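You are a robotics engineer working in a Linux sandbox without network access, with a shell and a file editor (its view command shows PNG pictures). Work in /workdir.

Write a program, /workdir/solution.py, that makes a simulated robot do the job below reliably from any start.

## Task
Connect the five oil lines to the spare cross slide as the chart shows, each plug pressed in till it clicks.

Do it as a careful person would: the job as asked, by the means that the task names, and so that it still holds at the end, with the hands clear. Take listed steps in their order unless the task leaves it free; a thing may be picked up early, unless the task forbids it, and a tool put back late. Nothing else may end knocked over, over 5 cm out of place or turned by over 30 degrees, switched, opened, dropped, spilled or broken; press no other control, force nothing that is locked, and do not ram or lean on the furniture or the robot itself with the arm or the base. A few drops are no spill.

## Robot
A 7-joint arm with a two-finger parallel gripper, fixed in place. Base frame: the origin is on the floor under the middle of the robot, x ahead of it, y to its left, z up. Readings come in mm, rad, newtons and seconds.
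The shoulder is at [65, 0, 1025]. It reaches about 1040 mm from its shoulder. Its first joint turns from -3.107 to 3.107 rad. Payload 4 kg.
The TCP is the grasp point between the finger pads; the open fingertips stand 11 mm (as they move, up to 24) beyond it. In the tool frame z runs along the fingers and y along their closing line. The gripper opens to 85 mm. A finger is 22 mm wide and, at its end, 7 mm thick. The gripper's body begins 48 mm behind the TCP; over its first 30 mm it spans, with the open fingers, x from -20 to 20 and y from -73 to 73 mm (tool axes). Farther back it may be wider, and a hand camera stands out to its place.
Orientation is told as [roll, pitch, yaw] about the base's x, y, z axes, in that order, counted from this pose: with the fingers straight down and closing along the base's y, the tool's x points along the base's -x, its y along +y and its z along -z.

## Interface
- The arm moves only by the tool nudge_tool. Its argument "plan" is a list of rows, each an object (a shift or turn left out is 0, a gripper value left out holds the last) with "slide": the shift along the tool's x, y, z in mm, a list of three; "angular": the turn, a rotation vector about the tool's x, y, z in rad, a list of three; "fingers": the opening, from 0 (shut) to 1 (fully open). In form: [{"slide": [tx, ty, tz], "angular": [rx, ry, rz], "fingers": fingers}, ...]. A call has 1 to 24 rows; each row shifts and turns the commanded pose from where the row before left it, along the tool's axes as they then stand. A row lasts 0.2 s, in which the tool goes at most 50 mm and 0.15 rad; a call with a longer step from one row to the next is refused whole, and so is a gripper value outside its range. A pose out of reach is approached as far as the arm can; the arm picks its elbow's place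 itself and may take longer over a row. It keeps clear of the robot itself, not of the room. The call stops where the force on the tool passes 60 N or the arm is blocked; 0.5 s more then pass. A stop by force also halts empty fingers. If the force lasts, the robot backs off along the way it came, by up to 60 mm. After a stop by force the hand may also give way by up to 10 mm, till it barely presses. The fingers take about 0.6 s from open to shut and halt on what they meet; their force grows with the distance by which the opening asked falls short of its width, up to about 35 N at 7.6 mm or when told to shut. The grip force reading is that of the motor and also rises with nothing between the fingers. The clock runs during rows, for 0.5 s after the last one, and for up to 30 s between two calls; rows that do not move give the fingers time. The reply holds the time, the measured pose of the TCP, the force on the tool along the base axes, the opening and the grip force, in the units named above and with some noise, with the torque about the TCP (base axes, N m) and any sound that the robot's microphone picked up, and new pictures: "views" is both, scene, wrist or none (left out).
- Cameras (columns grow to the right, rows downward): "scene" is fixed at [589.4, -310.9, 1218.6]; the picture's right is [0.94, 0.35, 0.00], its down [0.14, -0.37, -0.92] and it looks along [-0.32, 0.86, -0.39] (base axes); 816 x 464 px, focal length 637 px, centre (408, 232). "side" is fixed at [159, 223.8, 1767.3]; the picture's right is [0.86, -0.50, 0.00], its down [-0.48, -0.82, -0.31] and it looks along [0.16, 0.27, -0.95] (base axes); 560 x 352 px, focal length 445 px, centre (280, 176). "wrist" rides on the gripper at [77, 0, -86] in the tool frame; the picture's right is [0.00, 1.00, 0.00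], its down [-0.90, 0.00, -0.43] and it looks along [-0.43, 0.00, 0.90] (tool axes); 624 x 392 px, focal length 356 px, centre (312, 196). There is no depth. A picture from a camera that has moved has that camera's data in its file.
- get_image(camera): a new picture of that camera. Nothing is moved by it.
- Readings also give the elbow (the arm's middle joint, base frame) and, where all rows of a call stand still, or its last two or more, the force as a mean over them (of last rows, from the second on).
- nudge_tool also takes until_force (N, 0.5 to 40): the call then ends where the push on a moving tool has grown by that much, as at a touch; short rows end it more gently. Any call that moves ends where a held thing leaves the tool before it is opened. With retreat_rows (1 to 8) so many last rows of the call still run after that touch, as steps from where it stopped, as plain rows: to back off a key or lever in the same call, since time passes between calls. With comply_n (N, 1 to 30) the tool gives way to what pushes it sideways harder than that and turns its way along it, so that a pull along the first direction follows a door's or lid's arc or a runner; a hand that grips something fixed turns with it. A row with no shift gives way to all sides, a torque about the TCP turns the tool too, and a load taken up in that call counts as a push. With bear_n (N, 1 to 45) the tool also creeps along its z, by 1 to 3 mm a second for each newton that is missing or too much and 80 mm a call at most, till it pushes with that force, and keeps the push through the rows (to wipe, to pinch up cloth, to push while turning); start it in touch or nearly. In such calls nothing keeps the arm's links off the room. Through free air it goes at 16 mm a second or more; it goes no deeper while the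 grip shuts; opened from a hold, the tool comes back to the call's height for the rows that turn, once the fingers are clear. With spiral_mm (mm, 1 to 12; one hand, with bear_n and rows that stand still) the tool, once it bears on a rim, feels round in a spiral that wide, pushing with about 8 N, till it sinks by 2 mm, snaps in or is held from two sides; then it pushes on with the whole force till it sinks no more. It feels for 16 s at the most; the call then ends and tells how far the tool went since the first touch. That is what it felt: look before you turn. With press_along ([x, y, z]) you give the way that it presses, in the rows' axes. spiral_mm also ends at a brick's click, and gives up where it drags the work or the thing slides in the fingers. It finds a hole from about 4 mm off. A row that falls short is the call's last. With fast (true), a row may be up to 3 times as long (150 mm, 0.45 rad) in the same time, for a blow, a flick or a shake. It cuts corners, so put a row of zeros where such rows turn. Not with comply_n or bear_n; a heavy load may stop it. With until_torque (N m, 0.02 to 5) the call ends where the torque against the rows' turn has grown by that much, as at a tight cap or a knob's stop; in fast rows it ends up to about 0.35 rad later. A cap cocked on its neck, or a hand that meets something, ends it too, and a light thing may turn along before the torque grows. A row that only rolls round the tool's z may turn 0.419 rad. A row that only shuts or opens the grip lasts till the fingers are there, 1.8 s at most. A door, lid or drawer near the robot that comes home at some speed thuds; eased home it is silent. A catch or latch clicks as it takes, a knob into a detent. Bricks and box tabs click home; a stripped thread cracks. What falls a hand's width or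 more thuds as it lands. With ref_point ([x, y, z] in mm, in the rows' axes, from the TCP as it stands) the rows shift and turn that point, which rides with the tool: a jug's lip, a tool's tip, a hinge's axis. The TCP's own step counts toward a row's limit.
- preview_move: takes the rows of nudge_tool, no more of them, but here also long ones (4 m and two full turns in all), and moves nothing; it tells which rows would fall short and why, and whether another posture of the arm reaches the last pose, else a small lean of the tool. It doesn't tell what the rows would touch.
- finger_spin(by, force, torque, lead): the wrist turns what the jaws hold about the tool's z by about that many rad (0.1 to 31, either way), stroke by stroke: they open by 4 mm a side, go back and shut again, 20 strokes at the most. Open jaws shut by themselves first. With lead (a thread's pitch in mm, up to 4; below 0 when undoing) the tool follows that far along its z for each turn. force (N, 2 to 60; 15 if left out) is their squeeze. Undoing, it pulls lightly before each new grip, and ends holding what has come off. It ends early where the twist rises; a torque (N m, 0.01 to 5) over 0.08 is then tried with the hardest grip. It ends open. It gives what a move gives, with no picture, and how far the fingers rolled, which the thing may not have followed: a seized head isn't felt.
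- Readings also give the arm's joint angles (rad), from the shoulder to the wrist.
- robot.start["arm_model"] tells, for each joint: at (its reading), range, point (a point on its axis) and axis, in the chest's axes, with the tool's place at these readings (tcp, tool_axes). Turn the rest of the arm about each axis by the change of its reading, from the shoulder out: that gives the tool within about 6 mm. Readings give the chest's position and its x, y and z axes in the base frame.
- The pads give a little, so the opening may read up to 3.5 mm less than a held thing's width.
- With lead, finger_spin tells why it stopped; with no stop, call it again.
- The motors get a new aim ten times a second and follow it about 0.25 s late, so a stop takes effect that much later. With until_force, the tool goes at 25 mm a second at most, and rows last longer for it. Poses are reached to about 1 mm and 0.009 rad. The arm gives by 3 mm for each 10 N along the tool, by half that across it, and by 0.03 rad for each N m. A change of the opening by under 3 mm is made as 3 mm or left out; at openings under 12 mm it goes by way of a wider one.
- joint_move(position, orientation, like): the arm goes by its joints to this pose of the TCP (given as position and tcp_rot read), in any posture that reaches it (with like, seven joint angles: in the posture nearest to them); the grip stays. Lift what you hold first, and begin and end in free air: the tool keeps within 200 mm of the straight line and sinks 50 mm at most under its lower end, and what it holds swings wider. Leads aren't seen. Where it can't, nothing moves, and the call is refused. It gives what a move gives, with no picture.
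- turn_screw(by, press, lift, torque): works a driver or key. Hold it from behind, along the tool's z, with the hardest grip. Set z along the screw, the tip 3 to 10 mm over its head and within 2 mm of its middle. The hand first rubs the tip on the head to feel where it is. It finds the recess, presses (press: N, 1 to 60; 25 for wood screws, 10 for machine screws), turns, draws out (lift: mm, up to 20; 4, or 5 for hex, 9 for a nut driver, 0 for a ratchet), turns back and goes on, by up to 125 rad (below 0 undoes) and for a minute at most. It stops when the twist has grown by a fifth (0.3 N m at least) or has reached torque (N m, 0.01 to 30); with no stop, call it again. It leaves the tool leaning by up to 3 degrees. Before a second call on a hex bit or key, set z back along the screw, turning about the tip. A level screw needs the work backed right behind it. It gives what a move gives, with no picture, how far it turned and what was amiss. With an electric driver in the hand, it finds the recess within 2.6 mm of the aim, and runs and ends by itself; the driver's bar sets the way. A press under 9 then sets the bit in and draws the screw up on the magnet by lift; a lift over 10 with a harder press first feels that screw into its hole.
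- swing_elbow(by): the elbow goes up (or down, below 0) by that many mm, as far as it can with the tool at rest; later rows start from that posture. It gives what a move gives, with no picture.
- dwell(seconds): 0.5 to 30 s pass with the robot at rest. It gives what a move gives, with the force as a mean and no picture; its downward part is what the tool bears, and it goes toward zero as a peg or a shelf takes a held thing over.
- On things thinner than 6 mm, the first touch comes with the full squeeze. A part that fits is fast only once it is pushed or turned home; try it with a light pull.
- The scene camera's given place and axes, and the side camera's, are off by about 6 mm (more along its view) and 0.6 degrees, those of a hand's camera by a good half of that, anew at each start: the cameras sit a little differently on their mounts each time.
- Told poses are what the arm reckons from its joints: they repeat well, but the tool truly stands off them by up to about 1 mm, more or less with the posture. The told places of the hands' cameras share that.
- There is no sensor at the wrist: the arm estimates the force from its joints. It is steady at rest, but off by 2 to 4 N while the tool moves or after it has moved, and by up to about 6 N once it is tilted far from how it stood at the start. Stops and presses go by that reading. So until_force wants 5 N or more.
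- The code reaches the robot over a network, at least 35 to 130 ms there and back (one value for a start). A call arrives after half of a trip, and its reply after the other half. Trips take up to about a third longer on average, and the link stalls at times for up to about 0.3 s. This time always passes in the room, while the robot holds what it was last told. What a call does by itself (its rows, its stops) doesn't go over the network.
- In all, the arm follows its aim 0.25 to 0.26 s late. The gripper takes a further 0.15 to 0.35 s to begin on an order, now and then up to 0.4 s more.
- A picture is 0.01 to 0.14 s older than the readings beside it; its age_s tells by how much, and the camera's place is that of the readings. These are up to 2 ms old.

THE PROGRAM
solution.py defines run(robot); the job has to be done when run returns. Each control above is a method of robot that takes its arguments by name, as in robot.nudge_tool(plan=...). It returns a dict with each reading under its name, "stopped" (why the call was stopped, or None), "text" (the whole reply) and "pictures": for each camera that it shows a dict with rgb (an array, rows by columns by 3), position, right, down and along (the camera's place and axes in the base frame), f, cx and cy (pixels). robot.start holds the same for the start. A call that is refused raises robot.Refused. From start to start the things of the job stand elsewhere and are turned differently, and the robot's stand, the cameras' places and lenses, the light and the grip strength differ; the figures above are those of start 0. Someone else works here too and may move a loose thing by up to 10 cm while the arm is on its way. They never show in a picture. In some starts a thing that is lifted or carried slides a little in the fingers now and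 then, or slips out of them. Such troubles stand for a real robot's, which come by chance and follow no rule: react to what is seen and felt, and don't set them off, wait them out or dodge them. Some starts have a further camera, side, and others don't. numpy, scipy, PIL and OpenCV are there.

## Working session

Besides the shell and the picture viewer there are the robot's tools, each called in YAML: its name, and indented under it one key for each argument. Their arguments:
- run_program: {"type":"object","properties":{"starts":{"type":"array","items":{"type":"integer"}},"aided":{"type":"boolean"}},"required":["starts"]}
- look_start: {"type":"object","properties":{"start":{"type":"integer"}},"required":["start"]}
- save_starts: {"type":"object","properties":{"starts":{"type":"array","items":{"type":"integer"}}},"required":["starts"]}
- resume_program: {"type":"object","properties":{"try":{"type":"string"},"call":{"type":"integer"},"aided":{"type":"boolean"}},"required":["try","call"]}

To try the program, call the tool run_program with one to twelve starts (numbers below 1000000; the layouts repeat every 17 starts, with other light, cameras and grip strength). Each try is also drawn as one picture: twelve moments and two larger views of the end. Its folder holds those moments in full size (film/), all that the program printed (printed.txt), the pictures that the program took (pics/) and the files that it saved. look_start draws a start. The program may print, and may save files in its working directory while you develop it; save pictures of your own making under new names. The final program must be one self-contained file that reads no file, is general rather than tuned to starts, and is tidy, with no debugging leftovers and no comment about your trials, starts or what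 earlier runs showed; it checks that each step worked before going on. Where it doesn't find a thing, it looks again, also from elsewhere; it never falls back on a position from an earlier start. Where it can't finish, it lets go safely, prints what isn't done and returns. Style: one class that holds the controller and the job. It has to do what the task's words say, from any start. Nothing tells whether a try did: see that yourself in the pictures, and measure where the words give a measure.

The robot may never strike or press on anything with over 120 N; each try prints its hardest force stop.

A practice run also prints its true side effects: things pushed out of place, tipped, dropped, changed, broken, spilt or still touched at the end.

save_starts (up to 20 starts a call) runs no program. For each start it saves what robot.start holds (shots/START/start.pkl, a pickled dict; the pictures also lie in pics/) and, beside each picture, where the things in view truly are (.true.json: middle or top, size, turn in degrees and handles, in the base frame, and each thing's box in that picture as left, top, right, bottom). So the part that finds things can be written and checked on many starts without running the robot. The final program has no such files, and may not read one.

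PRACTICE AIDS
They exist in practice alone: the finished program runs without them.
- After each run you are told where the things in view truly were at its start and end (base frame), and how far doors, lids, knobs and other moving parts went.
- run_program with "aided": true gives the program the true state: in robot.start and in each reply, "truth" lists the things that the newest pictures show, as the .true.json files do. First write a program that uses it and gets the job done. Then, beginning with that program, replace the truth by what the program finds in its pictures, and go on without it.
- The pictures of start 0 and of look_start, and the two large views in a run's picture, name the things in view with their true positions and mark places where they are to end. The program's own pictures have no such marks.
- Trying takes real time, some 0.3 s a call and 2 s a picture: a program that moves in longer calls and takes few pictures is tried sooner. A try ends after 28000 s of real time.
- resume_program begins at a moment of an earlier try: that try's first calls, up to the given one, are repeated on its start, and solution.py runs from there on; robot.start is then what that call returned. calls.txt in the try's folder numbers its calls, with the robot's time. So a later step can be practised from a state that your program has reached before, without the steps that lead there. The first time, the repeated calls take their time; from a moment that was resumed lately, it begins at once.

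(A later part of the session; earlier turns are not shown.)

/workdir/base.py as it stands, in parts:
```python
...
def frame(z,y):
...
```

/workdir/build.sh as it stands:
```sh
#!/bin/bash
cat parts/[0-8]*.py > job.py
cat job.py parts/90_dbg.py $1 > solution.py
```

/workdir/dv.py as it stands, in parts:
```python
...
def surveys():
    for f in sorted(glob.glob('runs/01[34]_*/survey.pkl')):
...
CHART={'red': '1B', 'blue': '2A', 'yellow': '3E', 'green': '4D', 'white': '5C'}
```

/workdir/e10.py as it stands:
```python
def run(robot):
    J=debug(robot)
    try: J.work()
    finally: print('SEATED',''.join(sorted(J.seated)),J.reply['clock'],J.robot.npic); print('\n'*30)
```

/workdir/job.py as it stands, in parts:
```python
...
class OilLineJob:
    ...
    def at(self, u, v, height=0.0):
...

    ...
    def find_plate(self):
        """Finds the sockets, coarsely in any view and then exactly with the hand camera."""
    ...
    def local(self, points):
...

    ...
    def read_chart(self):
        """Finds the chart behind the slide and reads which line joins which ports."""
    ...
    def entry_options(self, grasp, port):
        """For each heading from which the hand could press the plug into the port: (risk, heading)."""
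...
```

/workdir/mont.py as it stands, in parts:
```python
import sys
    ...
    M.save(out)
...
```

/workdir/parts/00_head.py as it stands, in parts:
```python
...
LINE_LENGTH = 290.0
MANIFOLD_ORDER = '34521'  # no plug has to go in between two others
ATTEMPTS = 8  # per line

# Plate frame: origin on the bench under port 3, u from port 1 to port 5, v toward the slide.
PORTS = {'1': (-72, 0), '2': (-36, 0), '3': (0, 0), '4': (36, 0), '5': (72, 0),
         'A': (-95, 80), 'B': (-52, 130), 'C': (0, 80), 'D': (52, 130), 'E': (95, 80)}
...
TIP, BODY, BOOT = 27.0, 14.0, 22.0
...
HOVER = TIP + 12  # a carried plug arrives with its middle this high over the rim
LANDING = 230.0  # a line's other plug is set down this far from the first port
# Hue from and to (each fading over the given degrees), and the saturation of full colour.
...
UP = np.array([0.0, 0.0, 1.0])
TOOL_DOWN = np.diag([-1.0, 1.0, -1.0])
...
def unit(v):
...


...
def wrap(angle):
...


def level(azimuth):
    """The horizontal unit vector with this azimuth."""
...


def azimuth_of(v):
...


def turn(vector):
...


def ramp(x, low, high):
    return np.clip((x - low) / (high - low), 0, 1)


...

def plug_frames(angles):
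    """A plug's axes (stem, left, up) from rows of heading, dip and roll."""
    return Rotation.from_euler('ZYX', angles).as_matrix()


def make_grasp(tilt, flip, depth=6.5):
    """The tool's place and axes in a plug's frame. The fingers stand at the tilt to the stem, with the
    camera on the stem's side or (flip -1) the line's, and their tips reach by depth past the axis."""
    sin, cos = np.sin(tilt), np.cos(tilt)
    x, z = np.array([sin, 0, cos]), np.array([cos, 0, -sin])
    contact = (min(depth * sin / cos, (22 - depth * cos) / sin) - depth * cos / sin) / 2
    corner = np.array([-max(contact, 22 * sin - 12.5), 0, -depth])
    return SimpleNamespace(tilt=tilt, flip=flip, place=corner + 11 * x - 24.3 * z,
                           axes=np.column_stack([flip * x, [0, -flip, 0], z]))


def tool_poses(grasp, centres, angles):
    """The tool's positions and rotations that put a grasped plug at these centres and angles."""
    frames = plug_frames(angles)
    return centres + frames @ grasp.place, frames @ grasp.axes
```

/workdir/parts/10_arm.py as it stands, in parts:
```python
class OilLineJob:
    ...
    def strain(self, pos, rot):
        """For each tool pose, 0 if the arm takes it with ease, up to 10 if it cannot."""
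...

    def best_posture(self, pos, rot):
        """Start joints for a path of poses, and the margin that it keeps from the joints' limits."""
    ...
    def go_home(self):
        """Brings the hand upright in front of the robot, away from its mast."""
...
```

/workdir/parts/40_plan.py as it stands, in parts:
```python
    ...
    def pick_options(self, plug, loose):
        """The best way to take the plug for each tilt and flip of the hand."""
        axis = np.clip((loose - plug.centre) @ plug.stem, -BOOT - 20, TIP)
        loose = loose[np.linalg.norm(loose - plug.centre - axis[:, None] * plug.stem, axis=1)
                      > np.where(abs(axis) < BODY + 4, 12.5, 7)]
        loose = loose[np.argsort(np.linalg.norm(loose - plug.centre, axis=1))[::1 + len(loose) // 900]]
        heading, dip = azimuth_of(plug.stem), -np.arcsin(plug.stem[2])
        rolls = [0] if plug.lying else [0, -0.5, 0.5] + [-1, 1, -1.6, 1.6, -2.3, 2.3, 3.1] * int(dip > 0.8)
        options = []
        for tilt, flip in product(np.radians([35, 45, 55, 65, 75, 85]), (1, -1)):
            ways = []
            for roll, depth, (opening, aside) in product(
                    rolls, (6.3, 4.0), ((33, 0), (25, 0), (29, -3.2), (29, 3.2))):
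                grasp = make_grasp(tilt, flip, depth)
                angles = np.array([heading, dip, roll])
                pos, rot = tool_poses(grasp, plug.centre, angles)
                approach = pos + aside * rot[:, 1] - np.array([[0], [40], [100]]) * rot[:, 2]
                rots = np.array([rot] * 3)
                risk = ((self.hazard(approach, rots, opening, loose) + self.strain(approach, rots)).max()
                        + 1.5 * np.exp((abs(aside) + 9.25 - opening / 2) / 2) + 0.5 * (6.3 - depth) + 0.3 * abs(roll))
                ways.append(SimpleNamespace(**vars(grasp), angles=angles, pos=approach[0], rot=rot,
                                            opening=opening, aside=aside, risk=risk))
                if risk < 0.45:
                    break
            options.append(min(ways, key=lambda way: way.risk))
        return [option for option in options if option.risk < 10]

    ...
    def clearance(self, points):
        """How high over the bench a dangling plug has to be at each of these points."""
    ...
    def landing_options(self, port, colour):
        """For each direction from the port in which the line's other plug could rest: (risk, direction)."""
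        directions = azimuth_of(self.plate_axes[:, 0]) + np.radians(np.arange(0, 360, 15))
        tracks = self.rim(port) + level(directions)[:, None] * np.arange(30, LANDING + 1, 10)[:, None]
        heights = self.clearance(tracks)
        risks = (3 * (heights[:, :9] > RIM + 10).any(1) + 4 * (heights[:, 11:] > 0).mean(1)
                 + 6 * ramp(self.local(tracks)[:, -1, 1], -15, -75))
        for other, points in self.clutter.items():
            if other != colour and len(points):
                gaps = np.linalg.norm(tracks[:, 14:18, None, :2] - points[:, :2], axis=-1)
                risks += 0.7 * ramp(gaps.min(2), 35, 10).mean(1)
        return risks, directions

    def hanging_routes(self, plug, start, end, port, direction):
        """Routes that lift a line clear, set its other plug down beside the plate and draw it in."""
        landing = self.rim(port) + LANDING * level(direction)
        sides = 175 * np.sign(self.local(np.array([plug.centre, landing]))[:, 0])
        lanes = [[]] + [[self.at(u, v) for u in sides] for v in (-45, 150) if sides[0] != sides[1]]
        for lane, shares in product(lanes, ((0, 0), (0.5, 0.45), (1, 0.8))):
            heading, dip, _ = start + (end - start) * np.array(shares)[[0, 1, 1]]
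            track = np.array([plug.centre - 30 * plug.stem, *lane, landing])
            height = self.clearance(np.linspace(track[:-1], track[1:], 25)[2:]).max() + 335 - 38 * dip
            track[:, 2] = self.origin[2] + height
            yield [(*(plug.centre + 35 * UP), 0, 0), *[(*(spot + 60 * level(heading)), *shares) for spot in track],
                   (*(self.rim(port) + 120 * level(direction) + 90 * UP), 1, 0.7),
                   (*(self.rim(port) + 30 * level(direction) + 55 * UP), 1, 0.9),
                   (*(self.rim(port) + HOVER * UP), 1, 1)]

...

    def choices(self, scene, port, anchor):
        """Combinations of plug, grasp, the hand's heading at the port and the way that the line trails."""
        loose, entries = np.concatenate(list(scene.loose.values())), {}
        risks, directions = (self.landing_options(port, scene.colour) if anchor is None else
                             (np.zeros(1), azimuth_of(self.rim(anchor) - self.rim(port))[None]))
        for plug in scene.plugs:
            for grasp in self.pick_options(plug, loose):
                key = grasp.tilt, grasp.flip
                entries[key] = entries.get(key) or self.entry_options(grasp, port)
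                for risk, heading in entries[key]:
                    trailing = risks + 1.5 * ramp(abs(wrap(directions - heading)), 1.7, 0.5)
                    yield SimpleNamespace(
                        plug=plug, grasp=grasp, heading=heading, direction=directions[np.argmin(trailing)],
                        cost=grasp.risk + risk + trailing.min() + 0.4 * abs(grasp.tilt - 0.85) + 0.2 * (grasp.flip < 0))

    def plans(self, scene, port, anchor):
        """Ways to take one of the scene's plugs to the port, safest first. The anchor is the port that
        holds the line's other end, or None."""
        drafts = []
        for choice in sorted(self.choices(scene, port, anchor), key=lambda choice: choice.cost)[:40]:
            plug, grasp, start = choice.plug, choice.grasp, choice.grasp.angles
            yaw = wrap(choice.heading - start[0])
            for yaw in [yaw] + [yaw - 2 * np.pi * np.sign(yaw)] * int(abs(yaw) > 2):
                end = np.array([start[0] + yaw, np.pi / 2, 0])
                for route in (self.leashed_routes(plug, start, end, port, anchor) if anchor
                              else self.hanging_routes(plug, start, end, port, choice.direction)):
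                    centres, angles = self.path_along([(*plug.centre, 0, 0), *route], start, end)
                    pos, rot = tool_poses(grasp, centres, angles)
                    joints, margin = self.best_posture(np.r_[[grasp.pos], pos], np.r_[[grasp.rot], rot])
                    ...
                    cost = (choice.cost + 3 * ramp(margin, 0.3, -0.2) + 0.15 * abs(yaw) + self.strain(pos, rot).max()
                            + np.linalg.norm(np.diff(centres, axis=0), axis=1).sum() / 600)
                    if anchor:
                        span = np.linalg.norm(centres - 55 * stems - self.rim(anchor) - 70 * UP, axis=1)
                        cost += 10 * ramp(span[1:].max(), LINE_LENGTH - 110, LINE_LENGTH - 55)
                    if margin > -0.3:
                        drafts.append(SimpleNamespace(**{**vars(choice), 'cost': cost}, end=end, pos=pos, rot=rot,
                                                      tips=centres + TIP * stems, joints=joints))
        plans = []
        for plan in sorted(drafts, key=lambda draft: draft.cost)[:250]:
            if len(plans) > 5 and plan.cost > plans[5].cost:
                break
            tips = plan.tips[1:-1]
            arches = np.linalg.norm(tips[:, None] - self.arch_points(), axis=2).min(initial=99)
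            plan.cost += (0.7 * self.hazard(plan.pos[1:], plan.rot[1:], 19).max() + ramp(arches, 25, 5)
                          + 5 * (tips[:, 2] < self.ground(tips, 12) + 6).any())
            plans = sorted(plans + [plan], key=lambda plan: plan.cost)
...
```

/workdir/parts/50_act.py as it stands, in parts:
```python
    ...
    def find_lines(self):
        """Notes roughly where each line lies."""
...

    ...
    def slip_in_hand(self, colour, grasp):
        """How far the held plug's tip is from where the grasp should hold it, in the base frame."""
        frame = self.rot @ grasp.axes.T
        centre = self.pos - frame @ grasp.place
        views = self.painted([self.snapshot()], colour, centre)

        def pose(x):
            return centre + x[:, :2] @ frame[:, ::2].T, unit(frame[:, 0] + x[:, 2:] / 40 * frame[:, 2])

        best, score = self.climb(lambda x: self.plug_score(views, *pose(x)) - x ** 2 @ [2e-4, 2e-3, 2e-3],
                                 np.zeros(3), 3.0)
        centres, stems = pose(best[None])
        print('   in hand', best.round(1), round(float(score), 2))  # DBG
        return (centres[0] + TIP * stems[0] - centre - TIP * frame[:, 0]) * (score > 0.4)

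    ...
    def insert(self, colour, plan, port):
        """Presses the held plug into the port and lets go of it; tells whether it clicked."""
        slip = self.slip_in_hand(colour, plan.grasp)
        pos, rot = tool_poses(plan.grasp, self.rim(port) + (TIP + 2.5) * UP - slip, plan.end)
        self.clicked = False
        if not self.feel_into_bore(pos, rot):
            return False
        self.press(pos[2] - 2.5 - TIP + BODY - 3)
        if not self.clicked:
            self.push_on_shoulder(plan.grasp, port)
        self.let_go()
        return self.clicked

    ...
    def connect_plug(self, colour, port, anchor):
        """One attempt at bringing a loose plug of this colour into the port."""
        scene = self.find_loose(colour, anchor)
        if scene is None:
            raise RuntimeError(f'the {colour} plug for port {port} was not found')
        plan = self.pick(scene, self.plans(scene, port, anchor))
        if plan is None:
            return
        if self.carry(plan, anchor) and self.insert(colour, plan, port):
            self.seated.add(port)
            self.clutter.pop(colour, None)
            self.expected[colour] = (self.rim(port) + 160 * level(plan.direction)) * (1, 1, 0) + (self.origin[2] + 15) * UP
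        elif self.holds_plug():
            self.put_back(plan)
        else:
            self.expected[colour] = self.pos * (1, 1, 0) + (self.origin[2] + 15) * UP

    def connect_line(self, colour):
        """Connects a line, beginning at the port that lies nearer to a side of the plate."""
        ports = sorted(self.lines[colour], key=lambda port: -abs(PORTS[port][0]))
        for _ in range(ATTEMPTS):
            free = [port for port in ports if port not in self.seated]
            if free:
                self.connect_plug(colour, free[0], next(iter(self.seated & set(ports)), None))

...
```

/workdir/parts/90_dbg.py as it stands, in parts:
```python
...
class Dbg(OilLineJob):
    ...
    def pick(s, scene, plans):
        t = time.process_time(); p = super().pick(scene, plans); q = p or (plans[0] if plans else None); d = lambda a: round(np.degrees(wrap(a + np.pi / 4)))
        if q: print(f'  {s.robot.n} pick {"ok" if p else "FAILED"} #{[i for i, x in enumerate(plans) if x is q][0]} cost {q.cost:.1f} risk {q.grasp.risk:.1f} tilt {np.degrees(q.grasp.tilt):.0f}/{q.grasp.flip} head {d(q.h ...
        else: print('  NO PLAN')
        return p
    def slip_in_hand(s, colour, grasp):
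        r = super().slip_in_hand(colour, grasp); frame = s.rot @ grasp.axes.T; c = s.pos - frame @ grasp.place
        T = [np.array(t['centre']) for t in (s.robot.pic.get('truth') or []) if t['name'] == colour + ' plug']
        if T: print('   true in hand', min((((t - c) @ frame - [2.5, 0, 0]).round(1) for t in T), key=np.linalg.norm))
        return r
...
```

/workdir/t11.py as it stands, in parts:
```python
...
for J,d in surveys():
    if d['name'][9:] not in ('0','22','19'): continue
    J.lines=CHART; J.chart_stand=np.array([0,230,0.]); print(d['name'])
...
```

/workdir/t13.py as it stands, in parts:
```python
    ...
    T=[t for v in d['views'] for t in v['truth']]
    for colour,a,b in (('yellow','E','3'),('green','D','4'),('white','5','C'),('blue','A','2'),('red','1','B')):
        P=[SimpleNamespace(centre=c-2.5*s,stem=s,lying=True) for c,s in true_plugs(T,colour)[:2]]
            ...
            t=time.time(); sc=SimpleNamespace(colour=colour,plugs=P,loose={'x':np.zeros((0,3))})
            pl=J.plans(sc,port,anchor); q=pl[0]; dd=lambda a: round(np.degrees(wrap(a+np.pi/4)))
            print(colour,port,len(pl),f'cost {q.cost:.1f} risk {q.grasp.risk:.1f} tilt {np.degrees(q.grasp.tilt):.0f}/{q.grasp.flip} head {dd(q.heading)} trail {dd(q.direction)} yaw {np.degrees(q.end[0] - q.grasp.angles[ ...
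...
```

```bash
cd /workdir && python3 - <<'EOF'
def sub(f,a,b,n=1):
    s=open(f).read(); assert a in s,(f,a); open(f,'w').write(s.replace(a,b,n))
sub('parts/00_head.py','''def ramp(x, low, high):''','''def attitude_of(rot):
    """A tool rotation as its lean from straight down (about x and y) and its spin about the vertical."""
    lean = unit(np.cross(-UP, rot[:, 2]) + (1e-9, 0, 0)) * np.arccos(np.clip(-rot[2, 2], -1, 1))
    return lean + UP * azimuth_of((turn(-lean) @ rot @ TOOL_DOWN)[:, 0])


def rotation_of(attitude):
    return turn(attitude * (1, 1, 0)) @ turn(attitude * UP) @ TOOL_DOWN


def ramp(x, low, high):''')
sub('parts/00_head.py','''    return SimpleNamespace(tilt=tilt, flip=flip, place=corner + 11 * x - 24.3 * z,
                           axes=np.column_stack([flip * x, [0, -flip, 0], z]))


def tool_poses(grasp, centres, angles):
    """The tool's positions and rotations that put a grasped plug at these centres and angles."""
    frames = plug_frames(angles)
    return centres + frames @ grasp.place, frames @ grasp.axes
''','''    axes = np.column_stack([flip * x, [0, -flip, 0], z])
    return SimpleNamespace(tilt=tilt, flip=flip, axes=axes, stem=axes[0], centre=(24.3 * z - 11 * x - corner) @ axes)


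def tool_poses(grasp, centres, angles):
    """The tool's poses that put a grasped plug at these centres, with rows of heading, dip and roll."""
    rot = Rotation.from_euler('ZYX', angles).as_matrix() @ grasp.axes
    return centres - rot @ grasp.centre, rot
''')
sub('parts/00_head.py','''def plug_frames(angles):
    """A plug's axes (stem, left, up) from rows of heading, dip and roll."""
    return Rotation.from_euler('ZYX', angles).as_matrix()


''','')
sub('parts/00_head.py','''"""The tool's place and axes in a plug's frame. The fingers stand at the tilt to the stem, with the
    camera on the stem's side or (flip -1) the line's, and their tips reach by depth past the axis."""''',
'''"""The tool's axes in a plug's frame (stem, left, up), and the plug's stem and centre in the tool's.
    The fingers stand at the tilt to the stem, with the camera on the stem's side or (flip -1) the
    line's, and their tips reach by depth past the plug's axis."""''')
s=open('parts/40_plan.py').read()
i=s.index('    def hanging_routes'); j=s.index('    def choices')
s=s[:i]+'''    def outward(self, point, spin):
        """The attitude in which the hand reaches farthest at this point."""
        return 0.8 * level(azimuth_of(point - self.shoulder) - np.pi / 2) + spin * UP

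    def hanging_routes(self, choice, start, end, port):
        """Routes that lift a line clear, set its other plug down beside the plate and draw it in."""
        plug, rim, away = choice.plug, self.rim(port), level(choice.direction)
        sides = 175 * np.sign(self.local(np.array([plug.centre, rim + LANDING * away]))[:, 0])
        lanes = [[]] + [[self.at(u, v) for u in sides] for v in (-45, 150) if sides[0] != sides[1]]
        for lane, early, late in product(lanes, (0, 0.5, 1), (0.5, 1)):
            track = np.array([plug.centre - 90 * plug.stem, *lane, rim + LANDING * away])
            track[:, 2] = self.origin[2] + self.clearance(np.linspace(track[:-1], track[1:], 25)[2:]).max()
            route = [(plug.centre + 35 * UP, start)]
            for spot, share in zip(track, np.linspace(early, late, len(track))):
                attitude = self.outward(spot, start[2] + share * (end[2] - start[2]))
                stem = rotation_of(attitude) @ choice.grasp.stem
                route.append((spot + 60 * stem + HANGING * UP, attitude))
            yield route + [(rim + 120 * away + 100 * UP, 0.4 * route[-1][1] + 0.6 * end),
                           (rim + 30 * away + 55 * UP, 0.1 * route[-1][1] + 0.9 * end), (rim + HOVER * UP, end)]

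    def leashed_routes(self, choice, start, end, port, anchor):
        """Routes to the port for a plug whose line is held at the anchor."""
        plug, rim = choice.plug, self.rim(port)
        lifted = plug.centre + 30 * UP + 15 * level(azimuth_of(self.rim(anchor) - plug.centre))
        for height, out, share, bias in product((70, 120, 175), (0, 70), (0.15, 0.5, 0.85), (0, 0.6)):
            entry = rim + out * level(choice.heading)
            middle = (lifted + self.rim(anchor)) / 2 * (1, 1, 0) + (rim[2] + height) * UP
            attitude = start + share * (end - start)
            attitude += bias * (self.outward(middle, attitude[2]) - attitude)
            yield [(lifted, start), (middle, attitude), (entry + height * UP, end + (height > 150) * 0.5 * (attitude - end)),
                   (entry + (HOVER + 10) * UP, end), (rim + HOVER * UP, end)]

    @staticmethod
    def path_along(route):
        """Plug centres and tool rotations, in at most 23 steps, along a route of (centre, attitude)."""
        nodes = np.reshape(route, (-1, 6))
        lengths = (np.linalg.norm(np.diff(nodes, axis=0).reshape(-1, 2, 3), axis=2) / (50, 0.3)).max(1)
        counts = 1 + (lengths * min(1, (24 - len(nodes)) / lengths.sum())).astype(int)
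        path = np.concatenate([np.linspace(a, b, n + 1)[1:] for a, b, n in zip(nodes, nodes[1:], counts)])
        return path[:, :3], rotation_of(path[:, 3:])

'''+s[j:]
i=s.index("            plug, grasp, start = choice.plug"); j=s.index("        plans = []")
s=s[:i]+'''            grasp = choice.grasp
            start = attitude_of(grasp.rot)
            final = attitude_of(tool_poses(grasp, 0, [choice.heading, np.pi / 2, 0])[1])
            spin = wrap(final[2] - start[2])
            for spin in [spin] + [spin - 2 * np.pi * np.sign(spin)] * int(abs(spin) > 2):
                end = np.array([*final[:2], start[2] + spin])
                for route in (self.leashed_routes(choice, start, end, port, anchor) if anchor
                              else self.hanging_routes(choice, start, end, port)):
                    centres, rot = self.path_along([(choice.plug.centre, start), *route])
                    pos, stems = centres - rot @ grasp.centre, rot @ grasp.stem
                    joints, margin = self.best_posture(np.r_[[grasp.pos], pos], np.r_[[grasp.rot], rot])
                    cost = (choice.cost + 3 * ramp(margin, 0.3, -0.2) + 0.15 * abs(spin) + self.strain(pos, rot).max()
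                            + np.linalg.norm(np.diff(centres, axis=0), axis=1).sum() / 600)
                    if anchor:
                        span = np.linalg.norm(centres - 55 * stems - self.rim(anchor) - 70 * UP, axis=1)
                        cost += 10 * ramp(span[1:].max(), LINE_LENGTH - 110, LINE_LENGTH - 55)
                    if margin > -0.3:
                        drafts.append(SimpleNamespace(**{**vars(choice), 'cost': cost}, spin=spin, pos=pos, rot=rot,
                                                      tips=centres + TIP * stems, joints=joints))
'''+s[j:]
s=s.replace('''                angles = np.array([heading, dip, roll])
                pos, rot = tool_poses(grasp, plug.centre, angles)''','''                pos, rot = tool_poses(grasp, plug.centre, [heading, dip, roll])''').replace("**vars(grasp), angles=angles, pos=approach[0], rot=rot,\n                                            opening=opening, aside=aside, risk=risk))","**vars(grasp), pos=approach[0], rot=rot, opening=opening, risk=risk))")
open('parts/40_plan.py','w').write(s)
sub('parts/00_head.py',"LANDING = 230.0","HANGING = 335.0  # a level plug held this high lifts the other plug clear\nLANDING = 230.0")
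sub('parts/50_act.py','''        frame = self.rot @ grasp.axes.T
        centre = self.pos - frame @ grasp.place''','''        frame, centre = self.rot @ grasp.axes.T, self.pos + self.rot @ grasp.centre''')
sub('parts/50_act.py','''        pos, rot = tool_poses(plan.grasp, self.rim(port) + (TIP + 2.5) * UP - slip, plan.end)''','''        pos, rot = plan.pos[-1] + (TIP + 2.5 - HOVER) * UP - slip, plan.rot[-1]''')
sub('parts/90_dbg.py',"yaw {np.degrees(q.end[0] - q.grasp.angles[0]):.0f}","spin {np.degrees(q.spin):.0f}")
sub('parts/90_dbg.py',"c = s.pos - frame @ grasp.place","c = s.pos + s.rot @ grasp.centre")
sub('t13.py',"yaw {np.degrees(q.end[0] - q.grasp.angles[0]):.0f}","spin {np.degrees(q.spin):.0f}")
sub('t13.py',"('0',)","('0','22','19')")
sub('t13.py',"pl=J.plans(sc,port,anchor); q=pl[0];","pl=J.plans(sc,port,anchor); q=pl[0] if pl else print('NONE') or q;")
EOF
./build.sh e10.py; python3 t13.py
```

```text
013_start0
yellow E 6 cost 2.6 risk 0.3 tilt 65/1 head -60 trail 30 spin -133 top 341 0.6s
yellow 3 84 cost 1.5 risk 0.3 tilt 55/1 head -135 trail 40 spin -165 top 188 1.6s
green D 68 cost 3.2 risk 0.3 tilt 45/1 head -165 trail 0 spin 82 top 401 1.3s
green 4 24 cost 1.2 risk 0.3 tilt 65/1 head -15 trail 83 spin -15 top 140 0.9s
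white 5 6 cost 3.1 risk 0.3 tilt 35/1 head -60 trail 45 spin -138 top 339 1.4s
white C 185 cost 2.9 risk 1.0 tilt 65/1 head -165 trail -48 spin 150 top 242 1.3s
blue A 6 cost 2.0 risk 0.3 tilt 45/1 head -105 trail 150 spin 182 top 343 0.7s
blue 2 24 cost 1.2 risk 0.3 tilt 55/1 head -120 trail 127 spin 90 top 134 1.0s
red 1 6 cost 2.9 risk 0.3 tilt 45/1 head -120 trail 135 spin 140 top 460 1.8s
NONE
red B 0 cost 2.9 risk 0.3 tilt 45/1 head -120 trail 135 spin 140 top 460 0.4s
014_start19
yellow E 6 cost 2.4 risk 0.5 tilt 45/-1 head 180 trail 0 spin 112 top 334 0.9s
yellow 3 6 cost 1.4 risk 0.5 tilt 55/1 head -60 trail 40 spin -60 top 141 1.4s
green D 250 cost 3.4 risk 0.5 tilt 35/1 head -165 trail 0 spin 69 top 363 1.5s
green 4 44 cost 1.4 risk 0.5 tilt 65/1 head -15 trail 83 spin -15 top 141 1.0s
white 5 6 cost 3.2 risk 0.5 tilt 45/1 head -60 trail 45 spin -130 top 353 1.8s
white C 228 cost 3.1 risk 1.3 tilt 65/1 head -165 trail -48 spin 150 top 243 1.5s
blue A 6 cost 2.3 risk 0.5 tilt 45/1 head -105 trail 150 spin 184 top 349 0.9s
blue 2 18 cost 1.3 risk 0.5 tilt 55/1 head -135 trail 126 spin 75 top 138 1.0s
red 1 6 cost 3.3 risk 0.5 tilt 45/1 head -120 trail 135 spin 118 top 342 1.5s
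NONE
red B 0 cost 3.3 risk 0.5 tilt 45/1 head -120 trail 135 spin 118 top 342 0.4s
014_start22
yellow E 6 cost 3.0 risk 0.2 tilt 65/-1 head -180 trail 0 spin 115 top 358 0.5s
yellow 3 35 cost 1.3 risk 0.2 tilt 55/1 head -180 trail 40 spin -180 top 137 1.6s
green D 211 cost 2.9 risk 0.2 tilt 35/1 head 150 trail 0 spin 57 top 388 1.6s
green 4 17 cost 1.1 risk 0.2 tilt 65/1 head -15 trail 83 spin -15 top 140 0.9s
white 5 6 cost 3.4 risk 0.2 tilt 45/1 head -30 trail 45 spin -87 top 457 1.0s
white C 189 cost 2.9 risk 0.9 tilt 65/1 head -165 trail -48 spin 150 top 241 1.5s
blue A 6 cost 2.5 risk 0.2 tilt 65/1 head -120 trail 150 spin 150 top 362 0.8s
blue 2 19 cost 1.1 risk 0.2 tilt 55/1 head -135 trail 127 spin 75 top 132 1.0s
red 1 6 cost 3.3 risk 0.2 tilt 65/1 head -135 trail 135 spin 163 top 460 2.0s
red B 72 cost 6.6 risk 1.8 tilt 55/1 head 15 trail -99 spin -120 top 242 0.7s
```

```bash
cd /workdir && cat > t14.py <<'EOF'
from dv import *
dd=lambda a: round(np.degrees(wrap(a+np.pi/4)))
for J,d in surveys():
    if d['name'][9:] not in ('0','22','19','26'): continue
    J.lines=CHART; J.chart_stand=np.array([0,240,0.]); J.seated=set('E3D45CA21'); print(d['name'],np.hypot(*(J.origin-J.shoulder)[:2]).round())
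    for flip,tilt in ((1,35),(1,45),(1,55),(1,65),(-1,45),(-1,55),(-1,65),(-1,75),(-1,85)):
        o=sorted(J.entry_options(make_grasp(np.radians(tilt),flip),'B')); print('  ',flip,tilt,[(round(float(r),1),dd(h)) for r,h in o[:6]])
EOF
python3 t14.py
```

```text
013_start0 552.0
   1 35 [(1.9, -75), (2.2, -90), (2.7, -135), (2.9, 0), (3.1, -120), (3.2, -105)]
   1 45 [(2.6, -135), (2.9, -120), (4.2, -30), (4.2, -45)]
   1 55 []
   1 65 []
   -1 45 [(2.6, -135), (2.9, -120), (3.8, -45), (3.9, -60), (4.2, -30)]
   -1 55 []
   -1 65 []
   -1 75 []
   -1 85 []
014_start19 550.0
   1 35 [(1.8, -165), (1.9, -75), (2.2, -90), (2.7, -135), (3.1, -120), (3.2, -105)]
   1 45 [(2.6, -135), (2.9, -120), (4.2, -30), (4.2, -45)]
   1 55 []
   1 65 []
   -1 45 [(2.6, -135), (2.9, -120), (3.8, -45), (3.9, -60), (4.2, -30)]
   -1 55 []
   -1 65 []
   -1 75 []
   -1 85 []
014_start22 396.0
   1 35 [(0.8, 165), (1.3, 30), (1.8, -165), (2.7, -90), (2.7, -135), (2.8, 15)]
   1 45 [(1.4, 30), (2.6, -135), (2.7, 15), (2.9, -120), (4.2, -30), (4.2, -45)]
   1 55 [(2.6, 15)]
   1 65 []
   -1 45 [(1.4, 30), (2.6, -135), (2.7, 15), (2.9, -120), (3.8, -45), (4.2, -30)]
   -1 55 [(2.6, 15), (9.5, 30)]
   -1 65 []
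   -1 75 []
   -1 85 []
014_start26 442.0
   1 35 [(0.8, 165), (1.8, -165), (1.9, -75), (2.2, -90), (2.6, 30), (2.7, -135)]
   1 45 [(2.6, -135), (2.7, 15), (2.9, -120), (4.2, -30), (4.2, -45)]
   1 55 [(3.6, 15)]
   1 65 []
   -1 45 [(2.6, -135), (2.7, 15), (2.9, -120), (3.8, -45), (3.9, -60), (4.2, -30)]
   -1 55 [(3.6, 15)]
   -1 65 []
   -1 75 []
   -1 85 []
```

```bash
cd /workdir && python3 - <<'EOF'
def sub(f,a,b,n=1):
    s=open(f).read(); assert a in s,(f,a); open(f,'w').write(s.replace(a,b,n))
sub('parts/00_head.py',"MANIFOLD_ORDER = '34521'  # no plug has to go in between two others\nATTEMPTS = 8  # per line\n",
"# In this order no plug has to go in between two others, and the hand has a free side at each port.\nPORT_ORDER = 'E3D45CBA21'\nATTEMPTS = 6  # per port\n")
s=open('parts/50_act.py').read()
i=s.index('    def connect_line')
s=s[:i]+'''    def connect_port(self, port):
        colour = next(colour for colour, ports in self.lines.items() if port in ports)
        anchor = next((other for other in self.lines[colour] if other in self.seated), None)
        for _ in range(ATTEMPTS):
            if port not in self.seated:
                self.connect_plug(colour, port, anchor)

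    def work(self):
        self.find_plate()
        self.read_chart()
        self.find_lines()
        for port in PORT_ORDER:
            self.connect_port(port)
        self.go_home()
'''
s=s.replace('''            self.clutter.pop(colour, None)
            self.expected[colour] = (self.rim(port) + 160 * level(plan.direction)) * (1, 1, 0) + (self.origin[2] + 15) * UP
''','''            trail = self.at(*PORTS[port], 15) + np.arange(0, 201, 10)[:, None] * level(plan.direction)
            self.expected[colour], self.clutter[colour] = trail[16], trail[:0 if anchor else None]
''')
open('parts/50_act.py','w').write(s)
sub('parts/40_plan.py','''                gaps = np.linalg.norm(tracks[:, 14:18, None, :2] - points[:, :2], axis=-1)
                risks += 0.7 * ramp(gaps.min(2), 35, 10).mean(1)''','''                gaps = np.linalg.norm(tracks[:, 10:19, None, :2] - points[:, :2], axis=-1)
                risks += ramp(gaps.min(2), 50, 10).mean(1)''')
sub('t13.py',"('blue','A','2'),('red','1','B')","('red','B','1'),('blue','A','2')")
EOF
./build.sh e10.py
```

```text
(no output)
```

run_program:
  starts: [0]
  aided: true

```text
start 0: the program ran to its end; ended at 1005 s after 698 calls; force stops 0; side effects: none; picture: runs/022_start0/film.png
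truly, at the start (base frame, mm): red oil line middle [562.0, 384.0, 743.0]; red plug middle [600.0, 473.0, 748.0], turned -35.0 degrees; red plug middle [633.0, 450.0, 748.0], turned -35.0 degrees; blue oil line middle [251.0, 707.0, 743.0]; blue plug middle [325.0, 769.0, 748.0], turned -62.0 degrees; blue plug middle [344.0, 734.0, 748.0], turned -62.0 degrees; yellow oil line middle [421.0, 263.0, 743.0]; yellow plug middle [495.0, 325.0, 748.0], turned -62.0 degrees; yellow plug middle [513.0, 290.0, 748.0], turned -62.0 degrees; green oil line middle [44.0, 646.0, 743.0]; green plug middle [61.0, 742.0, 748.0], turned -22.0 degrees; green plug middle [98.0, 727.0, 748.0], turned -22.0 degrees; white oil line middle [149.0, 749.0, 743.0]; white plug middle [204.0, 832.0, 748.0], turned -57.0 degrees; white plug middle [226.0, 798.0, 748.0], turned -57.0 degrees
truly, at the end (base frame, mm): red oil line middle [469.0, 572.0, 804.0]; red plug middle [422.0, 656.0, 750.0], turned -160.0 degrees; red plug middle [419.0, 591.0, 801.0], turned 134.0 degrees; blue oil line middle [326.0, 544.0, 889.0]; blue plug middle [353.0, 586.0, 801.0], turned -163.0 degrees; blue plug middle [337.0, 488.0, 801.0], turned -61.0 degrees; yellow oil line middle [519.0, 487.0, 780.0]; yellow plug middle [487.0, 452.0, 801.0], turned 123.0 degrees; yellow plug middle [571.0, 387.0, 749.0], turned 16.0 degrees; green oil line middle [479.0, 439.0, 806.0]; green plug middle [458.0, 420.0, 770.0], turned 10.0 degrees; green plug middle [492.0, 517.0, 804.0], turned 86.0 degrees; white oil line middle [382.0, 473.0, 856.0]; white plug middle [420.0, 519.0, 802.0], turned -150.0 degrees; white plug middle [414.0, 412.0, 802.0], turned 58.0 degrees
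  again [-0.7 -0.9  0. ] 0.87
  412 pick ok #0 cost 9.7 risk 5.8 tilt 55/1 head -120 trail 165 spin 137 top 376 open 18.5
   ! 413 nudge_tool thud   [452.9, 551.9, 1107.9] [1.4, -0.2, -1.7] 
   in hand [ 0.4  0.6 -0.3] 0.92
   true in hand [ 0.3 -0.4 -1.9]
   ! 418 nudge_tool  stopped in row 5: the arm was blocked (arm near the robot's body); the  [397.8, 583.7, 822.2] [1.1, 1.7, -1.7] 
   spiral [ 0.4 -2.7 -7.3] [ 1.1  1.7 -1.7]
   ! 428 nudge_tool snap   [398.0, 585.0, 812.2] [-3.6, -2.8, 19.3] 
   press True 1.2 [-3.6 -2.8 19.3] -1.7 [ 0.2  1.3 15. ]
# 431 t=808 blue->A
  437 saw [-243.  187.    8.] h75 d0 s0.87 [-206.  176.    8.] h74 d-0 s0.87 true [-244.  190.    8.] [-206.  179.    8.]
   again [-0.3  1.3  0. ] 0.93
  445 pick ok #0 cost 8.2 risk 6.7 tilt 45/1 head -60 trail 165 spin -135 top 308 open 18.5
   in hand [ 1.7 -0.8  0.8] 0.76
   true in hand [ 1.1  0.3 -0.4]
   ! 450 nudge_tool  stopped in row 5: it sank and bears again, or is held from two sides;   [347.4, 566.4, 819.6] [0.3, 1.4, 1.9] 
   spiral [  0.8  -1.1 -13.2] [0.3 1.4 1.9]
   ! 456 nudge_tool snap   [347.7, 567.4, 814.5] [-0.4, -1.9, 12.2] 
   press True 0.2 [-0.4 -1.9 12.2] 1.9 [0.3 1.  9.9]
# 459 t=865 blue->2
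  468 saw [-286.  112.   11.] h144 d22 s0.81 true [-95.  80.  61.] [-287.  113.   11.]
   again [ 0.1 -0.3  0.7] 0.96
  476 pick ok #0 cost 5.7 risk 4.9 tilt 55/1 head -135 trail 126 spin 81 top 141 open 18.5
   in hand [ 0.6  1.3 -0. ] 0.94
   true in hand [ 0.7 -0.6  0.9]
   ! 481 nudge_tool  stopped in row 5: it sank and bears again, or is held from two sides;   [317.8, 487.6, 817.3] [2.0, 1.3, -1.4] 
   spiral [ -0.7  -0.9 -12.4] [ 2.   1.3 -1.4]
   ! 485 nudge_tool snap   [317.7, 487.8, 812.8] [-1.8, -0.9, 11.0] 
   press True 1.6 [-1.8 -0.9 11. ] -1.4 [-0.1  0.2  5.5]
# 488 t=935 red->1
  497 saw [-94. 176.  13.] h162 d7 s0.85 true [-95. 179.  10.] [-52. 131.  61.]
  NO PLAN
# 497 t=950 red->1
  503 saw [-93. 178.   8.] h163 d0 s0.82 true [-95. 179.  10.] [-52. 131.  61.]
  NO PLAN
# 503 t=959 red->1
  509 saw [-93. 178.   8.] h163 d0 s0.82 true [-95. 179.  10.] [-52. 131.  61.]
  NO PLAN
# 509 t=968 red->1
  515 saw [-93. 177.  11.] h161 d9 s0.86 true [-95. 179.  10.] [-52. 131.  61.]
  NO PLAN
# 515 t=977 red->1
  521 saw [-93. 178.  10.] h163 d6 s0.86 true [-95. 179.  10.] [-52. 131.  61.]
  NO PLAN
# 521 t=986 red->1
  527 saw [-93. 178.  10.] h163 d8 s0.86 true [-95. 179.  10.] [-52. 131.  61.]
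  NO PLAN
SEATED 25ABCE 1004.6 124
```

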